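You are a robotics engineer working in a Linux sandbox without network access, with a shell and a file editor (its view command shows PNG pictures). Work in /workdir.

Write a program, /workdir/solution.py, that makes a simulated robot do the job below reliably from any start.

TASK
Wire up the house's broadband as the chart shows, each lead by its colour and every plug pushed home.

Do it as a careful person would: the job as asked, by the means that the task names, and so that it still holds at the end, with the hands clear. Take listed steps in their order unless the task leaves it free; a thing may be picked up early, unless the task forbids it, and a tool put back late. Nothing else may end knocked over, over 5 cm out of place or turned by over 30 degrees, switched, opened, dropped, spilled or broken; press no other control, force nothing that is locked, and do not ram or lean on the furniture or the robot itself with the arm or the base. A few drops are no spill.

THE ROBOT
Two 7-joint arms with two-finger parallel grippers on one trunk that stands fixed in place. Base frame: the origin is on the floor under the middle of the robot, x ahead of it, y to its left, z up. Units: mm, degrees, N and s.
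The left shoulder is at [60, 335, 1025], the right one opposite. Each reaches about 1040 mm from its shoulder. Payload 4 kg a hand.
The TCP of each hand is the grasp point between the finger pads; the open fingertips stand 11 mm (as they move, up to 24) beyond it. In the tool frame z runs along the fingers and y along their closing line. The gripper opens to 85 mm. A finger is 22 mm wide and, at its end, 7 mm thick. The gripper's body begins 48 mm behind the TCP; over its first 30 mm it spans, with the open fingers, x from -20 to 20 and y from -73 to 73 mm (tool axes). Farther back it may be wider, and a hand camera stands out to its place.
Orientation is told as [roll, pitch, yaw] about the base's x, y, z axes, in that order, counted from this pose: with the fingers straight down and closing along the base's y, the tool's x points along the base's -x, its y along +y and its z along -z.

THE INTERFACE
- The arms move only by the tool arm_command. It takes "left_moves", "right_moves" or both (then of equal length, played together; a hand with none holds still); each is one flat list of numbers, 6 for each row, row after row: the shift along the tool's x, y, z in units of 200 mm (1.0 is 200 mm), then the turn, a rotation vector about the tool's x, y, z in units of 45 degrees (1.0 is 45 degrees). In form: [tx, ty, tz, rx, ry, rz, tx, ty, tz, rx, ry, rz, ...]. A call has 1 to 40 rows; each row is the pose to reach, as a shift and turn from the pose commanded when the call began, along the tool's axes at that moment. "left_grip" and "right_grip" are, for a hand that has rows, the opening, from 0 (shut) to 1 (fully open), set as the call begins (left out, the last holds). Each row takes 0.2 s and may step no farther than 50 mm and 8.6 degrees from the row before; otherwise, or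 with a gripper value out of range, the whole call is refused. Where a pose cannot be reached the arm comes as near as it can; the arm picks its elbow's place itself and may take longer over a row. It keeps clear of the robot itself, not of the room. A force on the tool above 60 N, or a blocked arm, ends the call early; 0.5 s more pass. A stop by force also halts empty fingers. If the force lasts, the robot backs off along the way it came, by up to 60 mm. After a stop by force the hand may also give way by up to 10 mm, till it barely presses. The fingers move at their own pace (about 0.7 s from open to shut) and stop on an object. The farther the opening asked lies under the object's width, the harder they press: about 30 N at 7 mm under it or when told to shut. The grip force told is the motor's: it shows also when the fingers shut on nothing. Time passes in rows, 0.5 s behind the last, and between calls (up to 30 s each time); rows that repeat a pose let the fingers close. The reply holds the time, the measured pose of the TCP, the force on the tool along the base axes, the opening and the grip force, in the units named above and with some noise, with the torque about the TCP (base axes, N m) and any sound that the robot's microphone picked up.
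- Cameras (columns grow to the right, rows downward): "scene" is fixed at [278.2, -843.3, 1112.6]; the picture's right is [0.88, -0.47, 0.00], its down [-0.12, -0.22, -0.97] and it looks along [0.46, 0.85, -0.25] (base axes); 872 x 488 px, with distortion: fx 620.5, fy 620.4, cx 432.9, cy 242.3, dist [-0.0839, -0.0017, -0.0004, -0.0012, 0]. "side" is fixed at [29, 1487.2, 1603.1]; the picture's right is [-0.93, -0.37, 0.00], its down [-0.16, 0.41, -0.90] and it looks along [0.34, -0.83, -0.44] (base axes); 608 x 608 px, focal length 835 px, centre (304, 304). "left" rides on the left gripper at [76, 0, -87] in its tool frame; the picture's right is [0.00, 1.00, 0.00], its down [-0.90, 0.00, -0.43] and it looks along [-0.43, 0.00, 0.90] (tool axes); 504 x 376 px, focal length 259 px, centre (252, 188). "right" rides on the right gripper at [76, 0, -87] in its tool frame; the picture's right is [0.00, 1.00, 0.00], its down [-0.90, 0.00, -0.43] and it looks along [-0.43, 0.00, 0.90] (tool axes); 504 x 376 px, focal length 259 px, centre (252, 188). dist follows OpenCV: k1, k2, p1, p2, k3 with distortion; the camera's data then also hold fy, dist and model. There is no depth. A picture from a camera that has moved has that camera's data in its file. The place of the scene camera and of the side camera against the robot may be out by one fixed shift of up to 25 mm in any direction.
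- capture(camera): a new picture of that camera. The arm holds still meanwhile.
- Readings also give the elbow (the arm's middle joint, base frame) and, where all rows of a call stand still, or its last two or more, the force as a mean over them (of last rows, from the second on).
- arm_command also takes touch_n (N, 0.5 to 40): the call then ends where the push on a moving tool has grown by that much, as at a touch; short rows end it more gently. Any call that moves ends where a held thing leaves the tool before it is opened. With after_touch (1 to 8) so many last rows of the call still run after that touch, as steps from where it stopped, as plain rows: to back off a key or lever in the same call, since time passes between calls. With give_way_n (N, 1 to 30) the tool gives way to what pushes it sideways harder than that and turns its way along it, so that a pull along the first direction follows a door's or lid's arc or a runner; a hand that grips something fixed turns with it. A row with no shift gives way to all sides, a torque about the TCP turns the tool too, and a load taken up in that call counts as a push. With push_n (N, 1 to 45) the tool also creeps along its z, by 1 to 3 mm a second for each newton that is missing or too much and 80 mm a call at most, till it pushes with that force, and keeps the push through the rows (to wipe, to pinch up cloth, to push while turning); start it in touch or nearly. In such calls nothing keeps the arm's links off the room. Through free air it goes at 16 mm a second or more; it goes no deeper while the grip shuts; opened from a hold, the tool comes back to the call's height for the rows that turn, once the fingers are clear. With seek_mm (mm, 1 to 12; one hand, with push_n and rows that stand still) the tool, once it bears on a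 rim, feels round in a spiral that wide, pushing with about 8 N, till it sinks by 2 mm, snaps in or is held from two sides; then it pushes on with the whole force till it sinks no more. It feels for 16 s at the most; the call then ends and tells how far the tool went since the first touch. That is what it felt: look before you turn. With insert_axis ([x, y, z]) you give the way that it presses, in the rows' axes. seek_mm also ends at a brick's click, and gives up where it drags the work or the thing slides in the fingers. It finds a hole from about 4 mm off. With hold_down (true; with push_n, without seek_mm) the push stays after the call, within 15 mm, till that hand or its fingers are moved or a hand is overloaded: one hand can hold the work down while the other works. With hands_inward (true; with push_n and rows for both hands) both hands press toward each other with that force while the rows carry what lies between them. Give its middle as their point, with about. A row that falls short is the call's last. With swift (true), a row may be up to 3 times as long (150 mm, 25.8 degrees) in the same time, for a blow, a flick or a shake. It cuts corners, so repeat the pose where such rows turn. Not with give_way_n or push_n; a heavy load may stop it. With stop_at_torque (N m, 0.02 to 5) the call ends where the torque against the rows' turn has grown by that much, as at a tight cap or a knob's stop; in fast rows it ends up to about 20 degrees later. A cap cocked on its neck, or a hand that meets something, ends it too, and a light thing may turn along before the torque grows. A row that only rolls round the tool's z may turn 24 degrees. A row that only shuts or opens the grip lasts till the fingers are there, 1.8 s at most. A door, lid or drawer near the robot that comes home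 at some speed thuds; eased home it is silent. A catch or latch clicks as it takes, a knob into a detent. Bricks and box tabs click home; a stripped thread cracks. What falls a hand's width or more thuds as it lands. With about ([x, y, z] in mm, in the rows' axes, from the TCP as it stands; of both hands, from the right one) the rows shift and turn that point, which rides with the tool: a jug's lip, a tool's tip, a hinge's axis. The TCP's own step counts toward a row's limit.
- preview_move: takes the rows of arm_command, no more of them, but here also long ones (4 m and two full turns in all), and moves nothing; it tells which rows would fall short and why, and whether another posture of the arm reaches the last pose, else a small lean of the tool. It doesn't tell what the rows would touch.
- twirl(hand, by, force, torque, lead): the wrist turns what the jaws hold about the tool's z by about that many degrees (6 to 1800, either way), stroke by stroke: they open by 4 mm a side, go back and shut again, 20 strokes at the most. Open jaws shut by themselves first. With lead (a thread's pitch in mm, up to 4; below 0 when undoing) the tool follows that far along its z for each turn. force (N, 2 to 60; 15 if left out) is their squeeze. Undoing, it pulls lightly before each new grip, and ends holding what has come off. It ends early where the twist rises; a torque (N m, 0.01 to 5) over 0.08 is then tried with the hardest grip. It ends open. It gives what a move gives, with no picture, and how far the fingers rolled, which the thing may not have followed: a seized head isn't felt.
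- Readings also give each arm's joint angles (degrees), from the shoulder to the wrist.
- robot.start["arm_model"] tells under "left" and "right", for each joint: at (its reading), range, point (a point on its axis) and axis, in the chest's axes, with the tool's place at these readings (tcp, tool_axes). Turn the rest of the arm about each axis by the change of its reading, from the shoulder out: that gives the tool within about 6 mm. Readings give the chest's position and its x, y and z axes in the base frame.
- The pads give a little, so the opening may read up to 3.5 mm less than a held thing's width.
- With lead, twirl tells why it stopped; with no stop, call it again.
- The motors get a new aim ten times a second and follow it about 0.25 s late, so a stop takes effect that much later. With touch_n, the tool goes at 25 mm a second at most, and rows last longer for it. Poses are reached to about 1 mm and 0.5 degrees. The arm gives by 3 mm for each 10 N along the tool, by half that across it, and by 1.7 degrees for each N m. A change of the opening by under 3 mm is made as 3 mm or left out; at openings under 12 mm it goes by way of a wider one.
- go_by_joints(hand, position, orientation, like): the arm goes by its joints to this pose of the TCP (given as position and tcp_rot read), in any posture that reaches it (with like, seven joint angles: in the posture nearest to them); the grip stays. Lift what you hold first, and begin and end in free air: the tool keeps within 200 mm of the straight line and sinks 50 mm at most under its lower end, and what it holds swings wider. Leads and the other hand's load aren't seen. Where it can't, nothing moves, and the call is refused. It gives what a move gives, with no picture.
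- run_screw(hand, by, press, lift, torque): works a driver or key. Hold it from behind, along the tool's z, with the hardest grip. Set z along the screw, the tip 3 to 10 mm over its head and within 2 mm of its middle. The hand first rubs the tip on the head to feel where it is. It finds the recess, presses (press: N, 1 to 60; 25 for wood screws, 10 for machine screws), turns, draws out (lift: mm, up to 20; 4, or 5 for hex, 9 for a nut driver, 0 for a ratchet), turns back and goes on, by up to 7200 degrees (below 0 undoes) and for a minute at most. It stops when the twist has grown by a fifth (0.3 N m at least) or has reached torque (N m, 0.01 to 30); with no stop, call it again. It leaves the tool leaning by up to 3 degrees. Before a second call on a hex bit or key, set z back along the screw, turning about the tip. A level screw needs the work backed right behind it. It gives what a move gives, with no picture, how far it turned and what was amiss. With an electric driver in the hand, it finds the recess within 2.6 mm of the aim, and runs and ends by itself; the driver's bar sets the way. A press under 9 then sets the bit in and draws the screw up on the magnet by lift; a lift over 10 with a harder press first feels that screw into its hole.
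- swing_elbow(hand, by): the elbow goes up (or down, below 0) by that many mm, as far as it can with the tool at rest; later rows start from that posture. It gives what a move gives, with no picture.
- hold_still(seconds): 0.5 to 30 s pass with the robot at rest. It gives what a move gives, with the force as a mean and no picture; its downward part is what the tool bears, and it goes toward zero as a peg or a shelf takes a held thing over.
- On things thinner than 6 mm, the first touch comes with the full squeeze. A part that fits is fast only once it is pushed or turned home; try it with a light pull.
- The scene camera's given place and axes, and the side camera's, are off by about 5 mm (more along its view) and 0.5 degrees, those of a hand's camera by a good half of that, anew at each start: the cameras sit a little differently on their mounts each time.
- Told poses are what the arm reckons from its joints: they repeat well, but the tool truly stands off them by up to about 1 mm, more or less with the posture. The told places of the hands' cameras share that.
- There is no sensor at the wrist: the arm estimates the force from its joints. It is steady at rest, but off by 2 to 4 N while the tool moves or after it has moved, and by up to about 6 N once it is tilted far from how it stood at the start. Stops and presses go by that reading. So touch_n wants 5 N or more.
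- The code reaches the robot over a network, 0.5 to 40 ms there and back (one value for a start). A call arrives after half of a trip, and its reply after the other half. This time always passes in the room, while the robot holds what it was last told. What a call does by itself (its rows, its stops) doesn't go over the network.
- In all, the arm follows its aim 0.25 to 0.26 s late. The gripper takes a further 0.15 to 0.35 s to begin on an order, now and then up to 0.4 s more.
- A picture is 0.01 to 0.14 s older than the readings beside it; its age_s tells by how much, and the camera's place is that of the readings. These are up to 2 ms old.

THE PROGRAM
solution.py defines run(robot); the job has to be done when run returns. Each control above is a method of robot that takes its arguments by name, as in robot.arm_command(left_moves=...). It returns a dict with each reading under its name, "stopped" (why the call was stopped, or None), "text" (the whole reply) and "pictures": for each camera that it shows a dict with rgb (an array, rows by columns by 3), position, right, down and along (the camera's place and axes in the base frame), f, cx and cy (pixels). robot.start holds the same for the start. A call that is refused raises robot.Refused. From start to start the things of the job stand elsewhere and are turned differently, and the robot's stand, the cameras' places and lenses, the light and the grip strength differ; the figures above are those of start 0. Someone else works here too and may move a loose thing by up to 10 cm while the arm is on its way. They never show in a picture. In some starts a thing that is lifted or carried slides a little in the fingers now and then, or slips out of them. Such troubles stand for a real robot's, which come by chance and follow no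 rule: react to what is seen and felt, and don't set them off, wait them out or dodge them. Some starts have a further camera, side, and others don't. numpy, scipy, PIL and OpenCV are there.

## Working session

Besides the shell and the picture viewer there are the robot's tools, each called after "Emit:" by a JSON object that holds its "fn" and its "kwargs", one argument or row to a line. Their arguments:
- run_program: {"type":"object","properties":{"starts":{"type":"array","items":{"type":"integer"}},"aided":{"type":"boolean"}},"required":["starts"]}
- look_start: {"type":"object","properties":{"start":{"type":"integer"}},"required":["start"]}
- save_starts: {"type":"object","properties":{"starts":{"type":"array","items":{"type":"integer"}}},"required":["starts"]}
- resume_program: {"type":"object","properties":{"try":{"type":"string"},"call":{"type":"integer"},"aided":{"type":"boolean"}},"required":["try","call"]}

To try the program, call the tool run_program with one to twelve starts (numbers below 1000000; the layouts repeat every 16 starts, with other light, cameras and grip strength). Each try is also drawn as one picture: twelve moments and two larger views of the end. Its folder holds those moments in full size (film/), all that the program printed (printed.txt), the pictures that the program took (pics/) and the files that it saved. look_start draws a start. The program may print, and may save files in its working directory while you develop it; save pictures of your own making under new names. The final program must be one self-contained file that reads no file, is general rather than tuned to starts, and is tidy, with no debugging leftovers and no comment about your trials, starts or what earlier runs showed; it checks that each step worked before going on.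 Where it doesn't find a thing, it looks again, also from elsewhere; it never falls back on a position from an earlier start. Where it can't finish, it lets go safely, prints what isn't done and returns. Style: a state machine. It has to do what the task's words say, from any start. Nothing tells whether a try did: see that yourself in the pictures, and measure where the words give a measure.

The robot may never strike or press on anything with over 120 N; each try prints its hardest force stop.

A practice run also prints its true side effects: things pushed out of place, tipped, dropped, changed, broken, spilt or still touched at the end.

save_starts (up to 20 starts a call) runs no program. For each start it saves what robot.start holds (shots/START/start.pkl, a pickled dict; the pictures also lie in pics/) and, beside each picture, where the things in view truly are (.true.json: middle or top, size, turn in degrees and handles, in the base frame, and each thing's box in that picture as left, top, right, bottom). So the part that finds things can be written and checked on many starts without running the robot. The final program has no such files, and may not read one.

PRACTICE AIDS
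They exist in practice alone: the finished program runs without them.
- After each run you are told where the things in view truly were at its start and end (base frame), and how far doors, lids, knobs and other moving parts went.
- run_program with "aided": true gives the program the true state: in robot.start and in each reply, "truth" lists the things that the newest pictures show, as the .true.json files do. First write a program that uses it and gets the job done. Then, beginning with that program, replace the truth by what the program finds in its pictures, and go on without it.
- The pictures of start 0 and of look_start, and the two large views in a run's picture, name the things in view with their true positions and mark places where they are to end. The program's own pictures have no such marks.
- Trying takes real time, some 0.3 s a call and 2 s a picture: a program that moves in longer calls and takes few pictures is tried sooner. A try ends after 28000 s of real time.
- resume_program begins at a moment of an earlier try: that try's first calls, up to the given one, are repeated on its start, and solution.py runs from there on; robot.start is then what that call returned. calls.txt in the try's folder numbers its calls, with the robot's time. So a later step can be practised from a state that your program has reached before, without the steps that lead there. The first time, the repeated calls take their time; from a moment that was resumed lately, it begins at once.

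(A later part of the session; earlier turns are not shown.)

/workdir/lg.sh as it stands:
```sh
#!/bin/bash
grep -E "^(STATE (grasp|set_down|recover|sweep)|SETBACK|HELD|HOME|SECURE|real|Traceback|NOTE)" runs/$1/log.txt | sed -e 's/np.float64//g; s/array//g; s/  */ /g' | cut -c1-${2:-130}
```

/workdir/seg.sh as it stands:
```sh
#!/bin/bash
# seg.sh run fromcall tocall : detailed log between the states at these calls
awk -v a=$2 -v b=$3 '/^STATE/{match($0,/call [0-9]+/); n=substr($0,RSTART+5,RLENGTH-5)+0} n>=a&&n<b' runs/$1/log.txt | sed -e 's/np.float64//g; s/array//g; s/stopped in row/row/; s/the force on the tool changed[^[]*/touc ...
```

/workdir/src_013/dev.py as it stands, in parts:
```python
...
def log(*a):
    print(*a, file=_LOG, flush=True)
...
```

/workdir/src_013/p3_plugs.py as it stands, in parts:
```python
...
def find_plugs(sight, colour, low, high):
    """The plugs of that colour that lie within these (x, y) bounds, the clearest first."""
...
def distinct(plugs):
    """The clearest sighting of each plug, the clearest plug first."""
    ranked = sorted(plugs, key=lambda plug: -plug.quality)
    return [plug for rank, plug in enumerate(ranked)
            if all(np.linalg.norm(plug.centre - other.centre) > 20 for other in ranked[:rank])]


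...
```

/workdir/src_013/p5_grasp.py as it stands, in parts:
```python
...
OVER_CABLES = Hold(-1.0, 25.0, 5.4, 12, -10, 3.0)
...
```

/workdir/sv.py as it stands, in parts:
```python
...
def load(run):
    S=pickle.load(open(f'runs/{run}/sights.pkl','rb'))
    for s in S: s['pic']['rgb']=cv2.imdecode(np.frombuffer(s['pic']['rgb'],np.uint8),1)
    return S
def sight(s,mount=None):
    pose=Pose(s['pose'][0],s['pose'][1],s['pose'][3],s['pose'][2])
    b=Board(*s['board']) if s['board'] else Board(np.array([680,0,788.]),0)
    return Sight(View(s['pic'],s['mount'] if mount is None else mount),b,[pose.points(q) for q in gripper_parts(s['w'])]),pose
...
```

```bash
cd /workdir && ./seg.sh 013_start53 37 85 150 | head -70; python3 sv.py 013_start53 view/a.png 3 1.0 16 17 18 19 20 21
```

```text
STATE grasp (call 37) black s2 [719.8 324.2 745.8] y-12 p-4 r-1 hold2 hp-14 sw0 l0 t76
 [78.0] l n1 [712.9 325.2 814.7] y-12.2 p-14.1 l-0.2 F[-1. -1. -0.3] w25.3 
 [81.0] l n9 [713.3 325.3 771. ] y-11.9 p-14.1 l0.1 F[-2.7 0.1 -0.3] w24.9 {'touch_n': 6} 
 [82.6] l n2 [713.4 325.6 771.1] y-11.9 p-14.1 l0.1 F[-2.5 0. -0.3] w12.8 
STATE carry (call 40) t83
 [87.5] l n22 [622.4 72.2 799.9] y-0.3 p-9.9 l0.2 F[-1.7 0.2 -0.9] w12.8 
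 fit[17] black [627.8 71.5 774.8] y-0.3 p2.6 r0.0 q0.96 None
HELD black [-0.8 -0.8 -0.5] 2.5 0.96
STATE insert (call 42) t88
 [89.0] l n4 [644.9 71.9 812.1] y0.2 p-10.2 l-0.1 F[-1.2 -0.9 -2.7] w12.8 
 [90.5] l n5 [651.3 71.7 813. ] y0.1 p-9.1 l0.3 F[-13.9 3.3 2. ] w12.8 
INS black 0 0 short 8.3 13
 [91.2] l n1 [651.8 71. 812.3] y0.0 p-8.7 l0.3 F[-18.8 3.6 2. ] w12.8 
INS black 0 0 short 7.8 18
 [92.5] l n1 [664.1 71.6 815.2] y0.2 p-9.9 l0.0 F[-2.1 0.8 -0.2] w0.0 row 1 (left hand): the held thing left the tool; the commanded pose is now the 
INS black 0 0 short -4.5 1
 [93.3] l n1 [665. 71.8 815.7] y0.1 p-9.7 l0.0 F[-5.5 1.3 0.7] w0.0 
INS black 0 0 short -5.4 4
SETBACK the plug doesn't snap home
STATE recover (call 47) t93
 [94.2] l n2 [664.9 71.8 815.6] y0.2 p-9.9 l0.0 F[-2. 0.5 -1.1] w0.0 
 [95.7] l n2 [664.9 71.8 815.6] y0.2 p-9.9 l0.0 F[-2. 0.5 -1.3] w26.0 
 [97.0] l n3 [665.3 71.9 873.6] y0.2 p-9.9 l-0.1 F[-1.4 -0.9 -3.8] w26.0 
STATE survey (call 50) t97
 [99.7] l n7 [509.4 140.5 998.8] y0.1 p-8.2 l-0.1 F[-1. 0.1 0.9] w85.1 
 fit[18] black [688.8 363.9 745.6] y52.5 p1.6 r-2.1 q0.80 None
 fit[18] black [466.3 -97.6 746.7] y100.9 p4.7 r0.3 q0.62 None
 fit[18] black [ 472.7 -131.2 746.7] y284.1 p-4.3 r-2.0 q0.58 None
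 [102.5] l n8 [ 520.6 399.9 1020.5] y-0.0 p-14.8 l0.0 F[-2. 0.6 -0.4] w85.1 
 fit[19] black [688.1 363.9 745.2] y53.1 p0.2 r0.7 q0.76 None
 fit[19] black [681.1 32.5 745.5] y347.0 p-1.2 r-1.4 q0.80 None
STATE plan (call 54) t102
STATE inspect (call 54) black s2 [681.1 32.5 745.5] y-13 p-1 r-1 hold4 hp-10 sw0 l0 t102
 [106.2] l n12 [642.3 40.1 880.1] y-13.2 p-9.9 l0.3 F[-2.7 0.5 -0.5] w35.6 
SETBACK the plug is no longer where it was seen
STATE recover (call 56) t106
 [107.7] l n2 [642.8 40.8 879.1] y-13.3 p-9.9 l0.2 F[-2.8 -0.2 -1.2] w43.6 
 [108.4] l n1 [642.8 40.8 879.1] y-13.3 p-9.9 l0.2 F[-2.8 -0.2 -1.3] w43.6 
STATE survey (call 58) t108
 [110.9] l n7 [508. 139.8 998.9] y-0.0 p-8.4 l0.0 F[-1.6 -1.2 -1.9] w85.1 
 fit[21] black [688.1 363.4 745.4] y52.0 p0.8 r-2.3 q0.82 None
 fit[21] black [464.7 -97.7 746.7] y101.4 p4.6 r0.3 q0.62 None
 fit[21] black [ 471.2 -130.7 746.7] y284.0 p-4.2 r-0.4 q0.58 None
 [114.4] l n8 [ 520.1 398.6 1019.8] y-0.1 p-14.6 l-0.2 F[-1.3 0.7 -1.9] w85.1 
 fit[22] black [688.8 363.5 745.2] y53.5 p0.0 r-0.4 q0.77 None
 fit[22] black [681.5 31.5 745.5] y347.3 p-1.4 r-0.9 q0.78 None
STATE plan (call 62) t114
STATE inspect (call 62) black s2 [688.1 363.4 745.4] y52 p1 r-2 hold0 hp-18 sw0 l0 move t114
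 [118.8] l n12 [685. 349.6 849.8] y77.1 p-18.1 l0.1 F[-0.7 0. -2.3] w35.6 
 fit[23] black [687.9 363.2 745.7] y51.1 p1.5 r-0.5 q0.89 None
 [120.2] l n4 [682.9 355.7 811.5] y51.0 p-18.2 l-0.1 F[-0.8 0.5 0.4] w35.6 
 fit[23, 24] black [688. 363.6 745.3] y51.2 p1.4 r-1.8 q0.88 None
 fit[24] black [687.9 363.6 745.3] y51.4 p0.0 r-0.0 q0.89 None
STATE grasp (call 66) black s2 [687.9 363.6 745.3] y51 p0 r-0 hold2 hp-10 sw0 l0 move t120
 [121.5] l n2 [684.1 360.3 814.3] y51.6 p-10.0 l-0.2 F[-0.4 -0.3 -0.2] w24.9 
 [123.8] l n9 [684.6 359.7 769.9] y51.5 p-10.0 l-0.1 F[-1.4 -0.3 0.6] w24.9 {'touch_n': 6} 
 [125.9] l n2 [684.9 359.7 770.1] y51.5 p-10.0 l0.0 F[-2.9 1.4 2.6] w12.8 
STATE set_down (call 69) t126
 [131.0] l n23 [626.1 159. 799.4] y-0.3 p-9.8 l-0.1 F[-0.2 1.4 0.1] w12.8 
 [133.3] l n8 [626.3 158.8 769.4] y-0.3 p-9.7 l-0.2 F[-1.2 -0.4 -0.7] w12.8 {'touch_n': 6} 
STATE release (call 71) t133
 [134.6] l n2 [626.7 159.1 769.4] y-0.2 p-9.7 l-0.2 F[-1.5 -0.6 -0.5] w25.5 
 [135.8] l n3 [622.4 159.1 794.4] y-0.3 p-9.8 l-0.2 F[-2.3 -0.6 -1.4] w25.5 
STATE survey (call 73) t136
 [137.7] l n7 [508.6 139.8 998.6] y0.2 p-8.5 l0.3 F[-0.3 0.5 -2.4] w85.1 
 fit[25] black [633.3 158.2 745.4] y0.4 p0.8 r-1.1 q0.84 None
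 fit[25] black [ 471.2 -128.1 746.5] y284.5 p-3.8 r-1.4 q0.61 None
 fit[25] black [465.4 -98.2 746.7] y100.8 p4.7 r0.5 q0.63 None
 [140.6] l n8 [ 521.3 399.7 1019. ] y-0.5 p-14.6 l-0.3 F[-1. -1.2 -1.6] w85.1 
 fit[26] black [633.6 160.5 745.3] y0.6 p0.4 r0.5 q0.85 None
```

View /workdir/view/a.png

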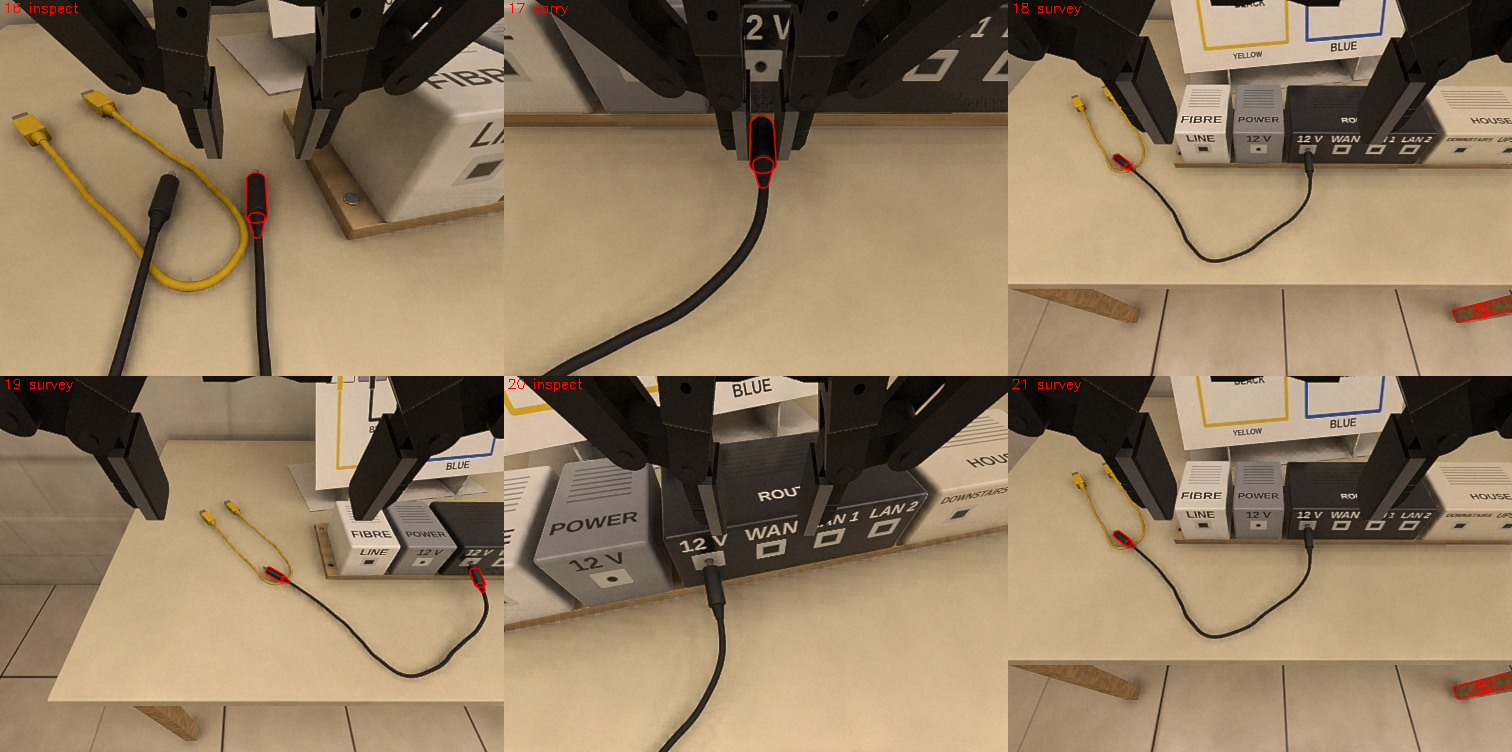

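```bash
cd /workdir
ls runs/013_start89 runs/013_start89/film | head -40; grep -E "^ +\[.* l n" runs/013_start89/log.txt | grep -E " j\[" | sed -e 's/  */ /g' | awk 'NR%9==0' | sed -e 's/ F\[[^]]*\]//' | cut -c1-110 | head -40; sed -n 254,260p runs/013_start89/calls.txt | cut -c1-300
```

```text
runs/013_start89:
calls.txt
film
film.png
log.txt
pics
printed.txt
sights.pkl
solution.py

runs/013_start89/film:
00_0s.png
01_33s.png
02_79s.png
03_102s.png
04_147s.png
05_186s.png
06_265s.png
07_331s.png
08_461s.png
09_568s.png
10_738s.png
11_809s.png
 [66.2] l n7 [697.3 333.6 849.5] y-10.1 p-18.1 l0.1 w36.4 j[ -34 65 -71 82 -108 -62 -34] 
 [121.8] l n8 [ 520.5 399.8 1020.2] y-0.3 p-14.5 l-0.3 w85.3 j[ -60 49 -98 96 -123 -80 -40] 
 [157.5] l n12 [558.1 367.2 932.7] y-49.7 p-9.7 l-0.1 w85.3 j[ -49 63 -92 90 -118 -82 8] 
 [191.8] l n8 [ 519.7 399.1 1019.9] y0.3 p-14.9 l0.2 w85.3 j[ -61 46 -95 97 -125 -77 -40] 
 [230.9] l n10 [510.2 140.2 999.3] y0.1 p-8.0 l-0.2 w85.3 j[ -17 45 -81 88 -128 -82 -66] 
 [268.4] l n8 [579.3 -26. 788.1] y0.1 p-18.3 l54.9 w12.7 j[ 54 94 -34 4 -97 -113 -39] 
 [306.2] l n10 [582.2 -7.6 768.8] y-33.7 p-14.2 l0.0 w35.6 j[ 7 63 -51 84 -116 -49 -43] {'touch_n': 6} 
 [341.8] l n13 [559.1 205.5 932.2] y36.9 p-10.2 l-0.5 w85.3 j[ 53 86 128 92 -85 117 -175] 
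 [377.0] l n7 [568.2 154.9 930.7] y-39.9 p-11.8 l0.1 w85.3 j[ 59 59 92 92 -70 87 -106] 
 [414.7] l n7 [568.9 155.8 932. ] y-39.7 p-11.5 l-0.4 w85.3 j[ 59 60 93 92 -71 89 -106] 
 [453.2] l n12 [558.6 366.7 933.5] y-50.3 p-9.7 l0.0 w84.8 j[ 34 55 88 93 -64 90 -72] 
 [617.9] l n8 [733.5 401.5 907.7] y0.2 p-27.8 l-0.1 w85.3 j[ 30 68 89 84 -91 76 -123] 
 [664.8] l n7 [ 506.9 141.1 1004.2] y0.5 p-7.9 l0.7 w85.3 j[ 70 60 108 90 -62 98 -152] 
 [702.0] l n8 [622.4 209.7 768.5] y0.2 p-19.8 l0.3 w12.7 j[ 57 85 94 103 -99 78 -133] {'touch_n': 6} 
 [738.4] l n8 [ 520.6 398.5 1020.2] y-0.1 p-15.1 l0.1 w85.3 j[ 44 50 107 100 -61 90 -115] 
 [772.6] l n6 [509.8 139.6 999. ] y0.3 p-8.0 l-0.1 w85.3 j[ 69 62 110 91 -64 100 -150] 
 [808.6] l n10 [ 519.5 401. 1019.8] y-0.1 p-15.4 l-0.2 w25.6 j[ 40 57 114 101 -66 98 -111] 
254 390.6 s arm_command
255 392.2 s arm_command
256 394.9 s arm_command
257 396.2 s arm_command
258 396.9 s arm_command
259 398.2 s arm_command
260 399.1 s arm_command
```

View /workdir/runs/013_start89/film.png

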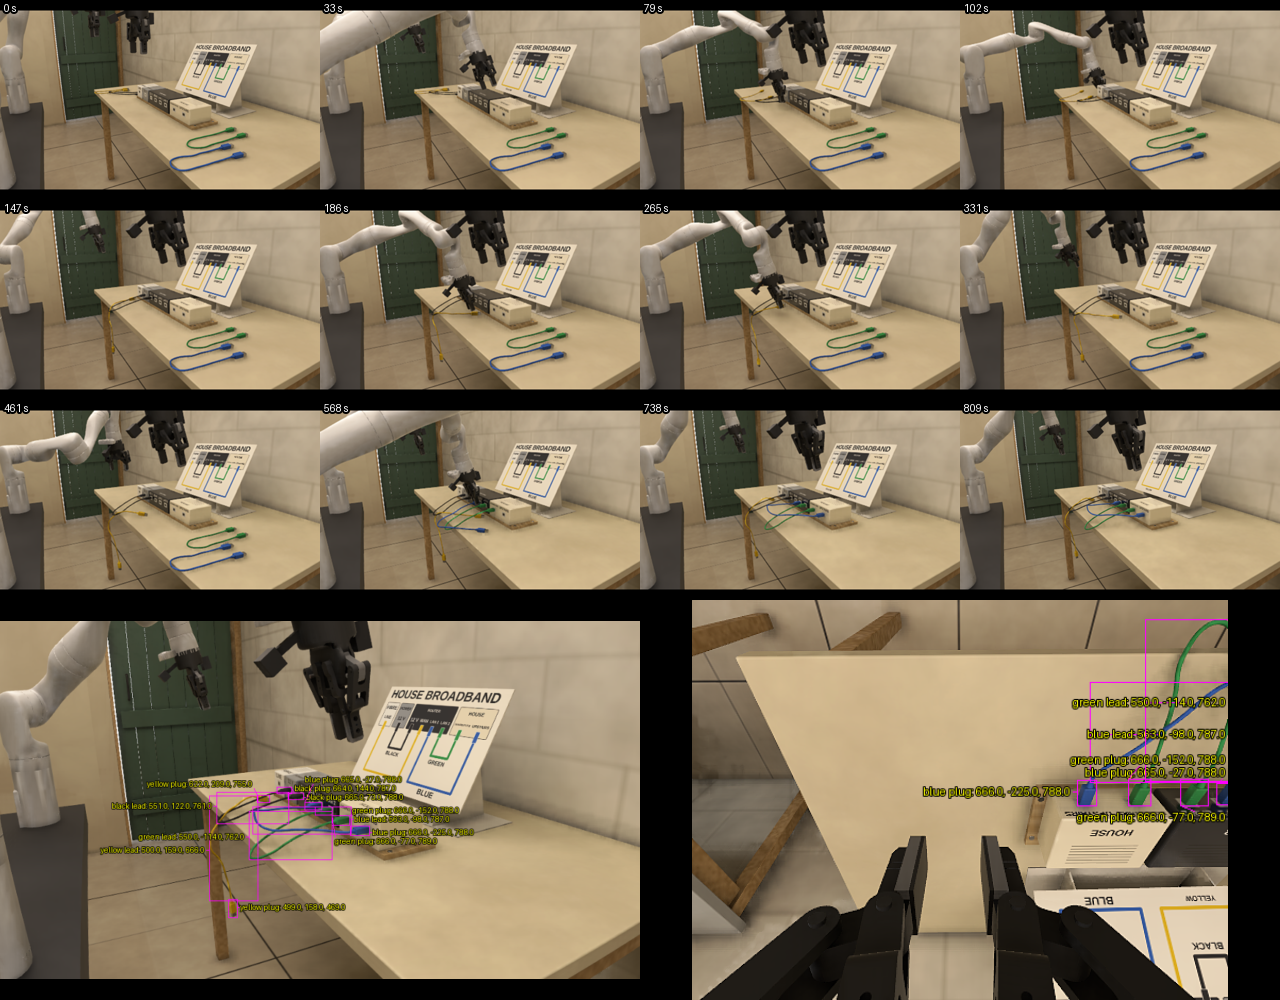

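```bash
cd /workdir && cat > t_drag.py <<'EOF'
from sv import *
import sys,glob,re
from multiprocessing import Pool
def one(r):
    S=load(r[5:]); out=[]
    groups=[]; prev=None
    for i,s in enumerate(S):
        if s['state']=='survey':
            if prev==i-1 and S[prev]['hand']==s['hand']: groups[-1].append(i)
            else: groups.append([i])
            prev=i
    L=open(r+'/log.txt').read()
    order=list(dict.fromkeys(re.findall(r'STATE inspect \(call \d+\) (\w+)',L)))
    for hand,pair in (('left',('yellow','black')),('right',('green','blue'))):
        G=[g for g in groups if S[g[0]]['hand']==hand][:3]
        other=[c for c in order if c in pair][-1]
        P=[]
        for g in G:
            f=[]
            for i in g[:2]:
                si=sight(S[i])[0]; low,high=si.board.middle[:2]+[[-190,-660],[340,660]]
                f=distinct(f+find_plugs(si,other,low,high))
            P.append([p for p in f if p.quality>0.66][:2])
        d=[max([min([np.linalg.norm(p.centre-q.centre) for q in P[0]],default=-1) for p in X],default=-1) for X in P[1:]]
        out.append(f"{other[:3]} n{[len(x) for x in P]} {np.round(d).astype(int)}")
    return f"L{int(r.split('start')[1])%16:2d} {r[5:]} "+' | '.join(out)
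if __name__=='__main__':
    R=sorted(glob.glob('runs/011_*')+glob.glob('runs/013_*'))
    with Pool(6) as p: print('\n'.join(sorted(p.map(one,R))))
EOF
OMP_NUM_THREADS=1 timeout 550 python3 t_drag.py
```

```text
L 0 011_start48 yel n[2, 2, 2] [1 1] | blu n[2, 2, 2] [1 0]
L 0 013_start64 yel n[2, 2, 2] [1 1] | blu n[2, 2, 2] [1 1]
L 1 011_start49 yel n[2, 1, 0] [50 -1] | blu n[2, 2, 2] [0 1]
L 1 013_start65 yel n[2, 0, 1] [-1 48] | blu n[2, 2, 2] [3 3]
L 2 013_start50 yel n[2, 2, 2] [1 1] | blu n[2, 2, 2] [0 1]
L 3 011_start35 yel n[2, 2, 2] [1 1] | blu n[2, 2, 2] [0 1]
L 3 013_start51 yel n[2, 2, 2] [1 2] | blu n[2, 2, 2] [1 1]
L 4 011_start36 yel n[2, 2, 2] [12 12] | blu n[2, 2, 2] [1 0]
L 5 013_start53 yel n[2, 2, 2] [3 3] | blu n[2, 2, 2] [1 1]
L 6 011_start54 yel n[2, 2, 2] [1 0] | blu n[2, 2, 2] [1 1]
L 6 013_start70 yel n[2, 2, 2] [4 3] | blu n[2, 2, 2] [1 1]
L 7 011_start39 yel n[2, 2, 2] [5 2] | blu n[2, 2, 2] [5 2]
L 8 011_start40 yel n[2, 2, 2] [2 1] | blu n[2, 2, 2] [1 1]
L 9 011_start57 yel n[2, 2, 2] [195 195] | blu n[2, 2, 2] [11 12]
L 9 013_start57 bla n[2, 1, 1] [ 34 145] | blu n[2, 2, 2] [ 0 12]
L 9 013_start73 yel n[2, 2, 2] [195 320] | blu n[2, 2, 2] [13 12]
L 9 013_start89 yel n[2, 2, 2] [196 324] | blu n[2, 2, 2] [10 10]
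L10 011_start58 bla n[2, 2, 2] [1 0] | gre n[2, 2, 2] [1 0]
L10 013_start74 bla n[2, 2, 2] [0 0] | gre n[2, 2, 2] [1 1]
L11 013_start59 yel n[2, 2, 2] [0 0] | blu n[2, 2, 2] [1 1]
L12 011_start44 yel n[2, 2, 2] [1 1] | blu n[2, 2, 2] [4 1]
L13 011_start45 yel n[2, 2, 2] [2 4] | blu n[2, 2, 2] [12 12]
L14 011_start46 yel n[2, 2, 2] [1 1] | blu n[2, 2, 2] [1 0]
L15 013_start63 yel n[2, 2, 2] [7 1] | blu n[2, 2, 2] [1 1]
```

```bash
cd /workdir && for s in 74 70; do echo == $s; grep -E "^(STATE (grasp|set_down)|SETBACK|HELD|HOME|INS|SECURE)" runs/013_start$s/log.txt | sed -e 's/np.float64//g; s/array//g; s/  */ /g' | cut -c1-110 | awk '/^INS/{printf "%s(%s,%s)%s/%s ", (p?"":"INS "$2" "), $3,$4,$6,$7; p=1; next} {if(p)print ""; p=0; print}' | sed -e 's/(0,0)//g' | grep -E "black|SETBACK" | cut -c1-320; done; grep -h -A4 "SECURE black 2" runs/013_start74/log.txt runs/013_start65/log.txt runs/013_start64/log.txt | sed -e 's/  */ /g' | cut -c1-120; for s in 74 63 51; do ./lg.sh 013_start$s | grep -B2 slid; done
```

```text
== 74
SETBACK the plug has slid in the fingers
STATE grasp (call 102) black s2 [789.4 359.9 746.3] y11 p-0 r-0 hold1 hp-14 sw0 l-12 t155
HELD black [-0.4 -0.7 -0.3] -2.1 0.96
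INS black 7.0/10 6.9/14 2.8/13 -0.2/13 
HOME black short -1.2 [12.1 -0.1 1. ]
STATE grasp (call 125) black s1 [610.1 335.1 746.3] y44 p0 r-0 hold0 hp-18 sw0 l0 t186
HELD black [-0.9 -0.8 -0.6] -1.5 0.96
INS black 5.5/8 4.5/13 3.1/15 -0.3/15 
HOME black short -0.9 [11.8 0.5 0.4]
SETBACK the plug has slid in the fingers
SECURE black 2 12.9 [656.4 123. 808.3]
SECURED black 2 [656.6 123. 808.1]
SECURE black 1 12.9 [655.3 195.4 808.3]
SECURED black 1 [655.8 195.4 808.4]
== 70
STATE grasp (call 37) black s2 [650.1 278.6 745. ] y-36 p-0 r-0 hold0 hp-18 sw0 l0 t68
HELD black [-1.6 0.4 -1.1] -3.7 0.97
INS black 6.0/9 5.4/13 4.2/17 3.3/20 2.3/25 1.8/29 -3.1/26 -4.9/28 -5.0/34 
SETBACK the plug doesn't snap home
STATE grasp (call 67) black s2 [625.9 191.1 745. ] y3 p0 r0 hold1 hp-18 sw-0 l0 t112
HELD black [-1.5 0.9 -1.1] -4.2 0.96
INS black 7.3/12 7.2/18 4.1/17 3.6/21 2.3/24 1.3/29 -0.2/31 -3.3/31 -5.4/34 
SETBACK the plug doesn't snap home
STATE grasp (call 98) black s2 [625.1 90.6 745. ] y3 p-0 r0 hold0 hp-18 sw0 l0 t152
HELD black [-0.9 0.3 -0.7] -3.8 0.97
INS black 6.5/8 6.4/13 3.7/12 2.7/17 1.8/20 1.5/24 -4.0/21 
HOME black short -6.4 [14.6 0.3 -0.6]
STATE grasp (call 128) black s1 [621.5 197.4 745. ] y31 p0 r-0 hold0 hp-18 sw0 l0 t187
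HELD black [-0.6 0.3 -0.4] -1.9 0.97
INS black 6.2/6 4.3/11 3.7/14 -0.5/13 
HOME black short -1.3 [10.8 0.7 0.4]
SECURE black 2 12.7 [656.9 22.9 806.9]
SECURED black 2 [657.8 22.8 807. ]
SECURE black 1 12.7 [657. 94.7 807.5]
SECURED black 1 [657.2 94.8 807.6]
SECURE black 2 12.9 [656.4 123. 808.3]
 [455.8] l n5 [657.1 123. 808.6] y-0.0 p-16.5 l0.6 F[-24.9 4.9 10. ] w12.9 j 
 [456.7] l n2 [656.6 123. 808.1] y0.1 p-17.7 l0.3 F[-5.4 -0.7 3.1] w12.9 j 
SECURED black 2 [656.6 123. 808.1]
 [458.4] l n2 [656.6 123. 808.2] y0.1 p-17.7 l0.3 F[-0.3 -1.3 1.6] w24.8 j 
--
SECURE black 2 12.9 [655.8 123. 808.4]
 [445.4] l n4 [656.4 122.7 808.6] y-0.4 p-16.7 l0.3 F[-20.2 2.6 6.1] w12.9 j 
 [446.3] l n2 [656. 122.8 808.1] y-0.3 p-17.6 l0.0 F[-2.8 -0.8 1.5] w12.9 j 
SECURED black 2 [656. 122.8 808.1]
 [447.6] l n2 [657.4 122.6 807.8] y-0.4 p-17.9 l0.4 F[-0.8 -1.7 -2.1] w25.5 j 
--
SECURE black 2 12.8 [657.1 72.6 807.9]
 [402.9] l n4 [657.8 72.7 808.5] y-0.1 p-16.6 l0.5 F[-20. 5.3 4. ] w12.8 j 
 [403.9] l n2 [657.4 72.8 808.3] y0.0 p-17.7 l0.1 F[-1.5 1. -0.6] w12.8 j 
SECURED black 2 [657.4 72.8 808.3]
 [405.2] l n2 [658.8 72.9 808. ] y0.0 p-17.7 l0.1 F[ 1.6 0.2 -2.1] w24.4 j 
STATE grasp (call 60) yellow s0 [573.1 356.9 748. ] y50 p-1 r-20 hold2 hp-10 sw0 l-6 t100
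HELD yellow [ 6. -0.3 3.9] -3.6 0.93
SETBACK the plug has slid in the fingers
--
STATE grasp (call 200) green s5 [ 881.7 -249.5 746.5] y-23 p0 r0 hold0 hp-23 sw24 l0 t284
HELD green [-2. 0.2 -1.5] 1.4 0.85
SETBACK the plug has slid in the fingers
STATE grasp (call 37) black s2 [738.5 315.1 745.2] y-11 p0 r-0 hold0 hp-18 sw-0 l-6 t70
HELD black [-2.5 1. -1.8] -6.0 0.96
SETBACK the plug has slid in the fingers
--
STATE grasp (call 185) green s6 [ 625.3 -260.4 746.4] y-35 p-0 r-0 hold0 hp-18 sw0 l0 t259
HELD green [1. 0.4 0.5] -17.0 0.89
SETBACK the plug has slid in the fingers
STATE grasp (call 193) blue s4 [ 845.6 -345.3 745.5] y-8 p-0 r-0 hold0 hp-18 sw0 l0 t265
HELD blue [ 0.4 -0.7 0.2] -5.6 0.95
SETBACK the plug has slid in the fingers
```

```bash
cd /workdir && wc -l src/*.py && cat build.sh && cat src/p1_base.py
```

```text
   71 src/dev.py
   26 src/exp1.py
   27 src/exp2.py
   89 src/p1_base.py
  120 src/p2_board.py
  302 src/p3_plugs.py
  214 src/p4_hand.py
  167 src/p5_grasp.py
  500 src/p6_job.py
 1516 total
#!/bin/bash
# build.sh dev: with logging; build.sh: the final program (log(...) lines stripped)
cd /workdir; cat src/p*.py | grep -vE '^\s+log\(' > sol.py
if [ $# = 0 ]; then cp sol.py solution.py; else cat src/p*.py > solution.py; fi
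for f in "$@"; do cat src/$f.py >> solution.py; done
python3 -m py_compile solution.py
"""Wire up the broadband board as its chart shows.

Each hand calibrates its camera on the row of sockets, then serves the leads on its side: find a
plug, grip it, measure how it sits in the fingers, carry it to its socket and push till it snaps.
Units are mm, degrees and N, in the robot's base frame unless a name says otherwise.
"""
import itertools
from collections import Counter
from dataclasses import dataclass, replace
from enum import Enum, auto
from functools import lru_cache

import cv2
import numpy as np
from scipy.optimize import least_squares
from scipy.spatial.transform import Rotation

# The board. Offsets run from the middle of the socket row toward the robot's left.
SOCKET_NAMES = ("LINE", "POWER 12 V", "ROUTER 12 V", "WAN", "LAN 1", "LAN 2", "DOWNSTAIRS", "UPSTAIRS")
SOCKET_OFFSETS = np.array([225.0, 144.5, 72.0, 22.0, -28.0, -78.0, -153.0, -225.0])
ROUND_SOCKETS = (1, 2)
SQUARE_SOCKETS = (0, 3, 4, 5, 6, 7)
SOCKET_HEIGHT = 48.0
BOX_HEIGHT = 82.0
BOX_DEPTH = 105.0
BOX_HALF_LENGTH = 262.0
BOARD_HALF_LENGTH = 280.0
BOARD_HEIGHT = 12.0
TABLE_GUESS = 740.0

UP = np.array([0.0, 0.0, 1.0])
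FINGERS_DOWN = np.diag([-1.0, 1.0, -1.0])


def turn(roll, pitch, yaw):
    return Rotation.from_euler("xyz", [roll, pitch, yaw], degrees=True).as_matrix()


def heading(yaw):
    return np.array([np.cos(np.radians(yaw)), np.sin(np.radians(yaw)), 0.0])


def sine(angle):
    """The size of the sine, without its sign."""
    return abs(np.sin(np.radians(angle)))


def wrap(angle, period=360.0):
    return (angle + period / 2) % period - period / 2


def step(value, low, high):
    return np.clip((value - low) / (high - low), 0.0, 1.0)


class View:
    """A hand camera's picture, with the camera's place corrected by its mounting error."""

    def __init__(self, picture, mount=np.zeros(6)):
        self.picture = picture
        told = np.stack([picture["right"], picture["down"], picture["along"]], axis=1)
        self.position = np.asarray(picture["position"]) + told @ mount[:3]
        self.axes = told @ Rotation.from_rotvec(mount[3:], degrees=True).as_matrix()
        self.focal = picture["f"]
        self.centre = np.array([picture["cx"], picture["cy"]]) - 0.5
        self.rgb = picture["rgb"]

    def project(self, points):
        local = (np.asarray(points) - self.position) @ self.axes
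        return self.centre + self.focal * local[..., :2] / np.maximum(local[..., 2:], 1.0)

    def at_height(self, pixels, z):
        flat = (np.asarray(pixels, float) - self.centre) / self.focal
        rays = flat @ self.axes[:, :2].T + self.axes[:, 2]
        return self.position + rays * (z - self.position[2]) / np.minimum(rays[..., 2:], -1e-3)

    def sample(self, image, points, border=0.0):
        """The image's values where a 2-d grid of points shows."""
        pixels = self.project(points).astype(np.float32)
        return cv2.remap(image, pixels[..., 0], pixels[..., 1], cv2.INTER_LINEAR,
                         borderMode=cv2.BORDER_CONSTANT, borderValue=border)

    def grey(self):
        return self.rgb.astype(np.float32).mean(axis=2)


def grid(origin, rows, row_axis, columns, column_axis):
    return (np.asarray(origin, float) + np.multiply.outer(rows, row_axis)[:, None]
            + np.multiply.outer(columns, column_axis)[None])
```

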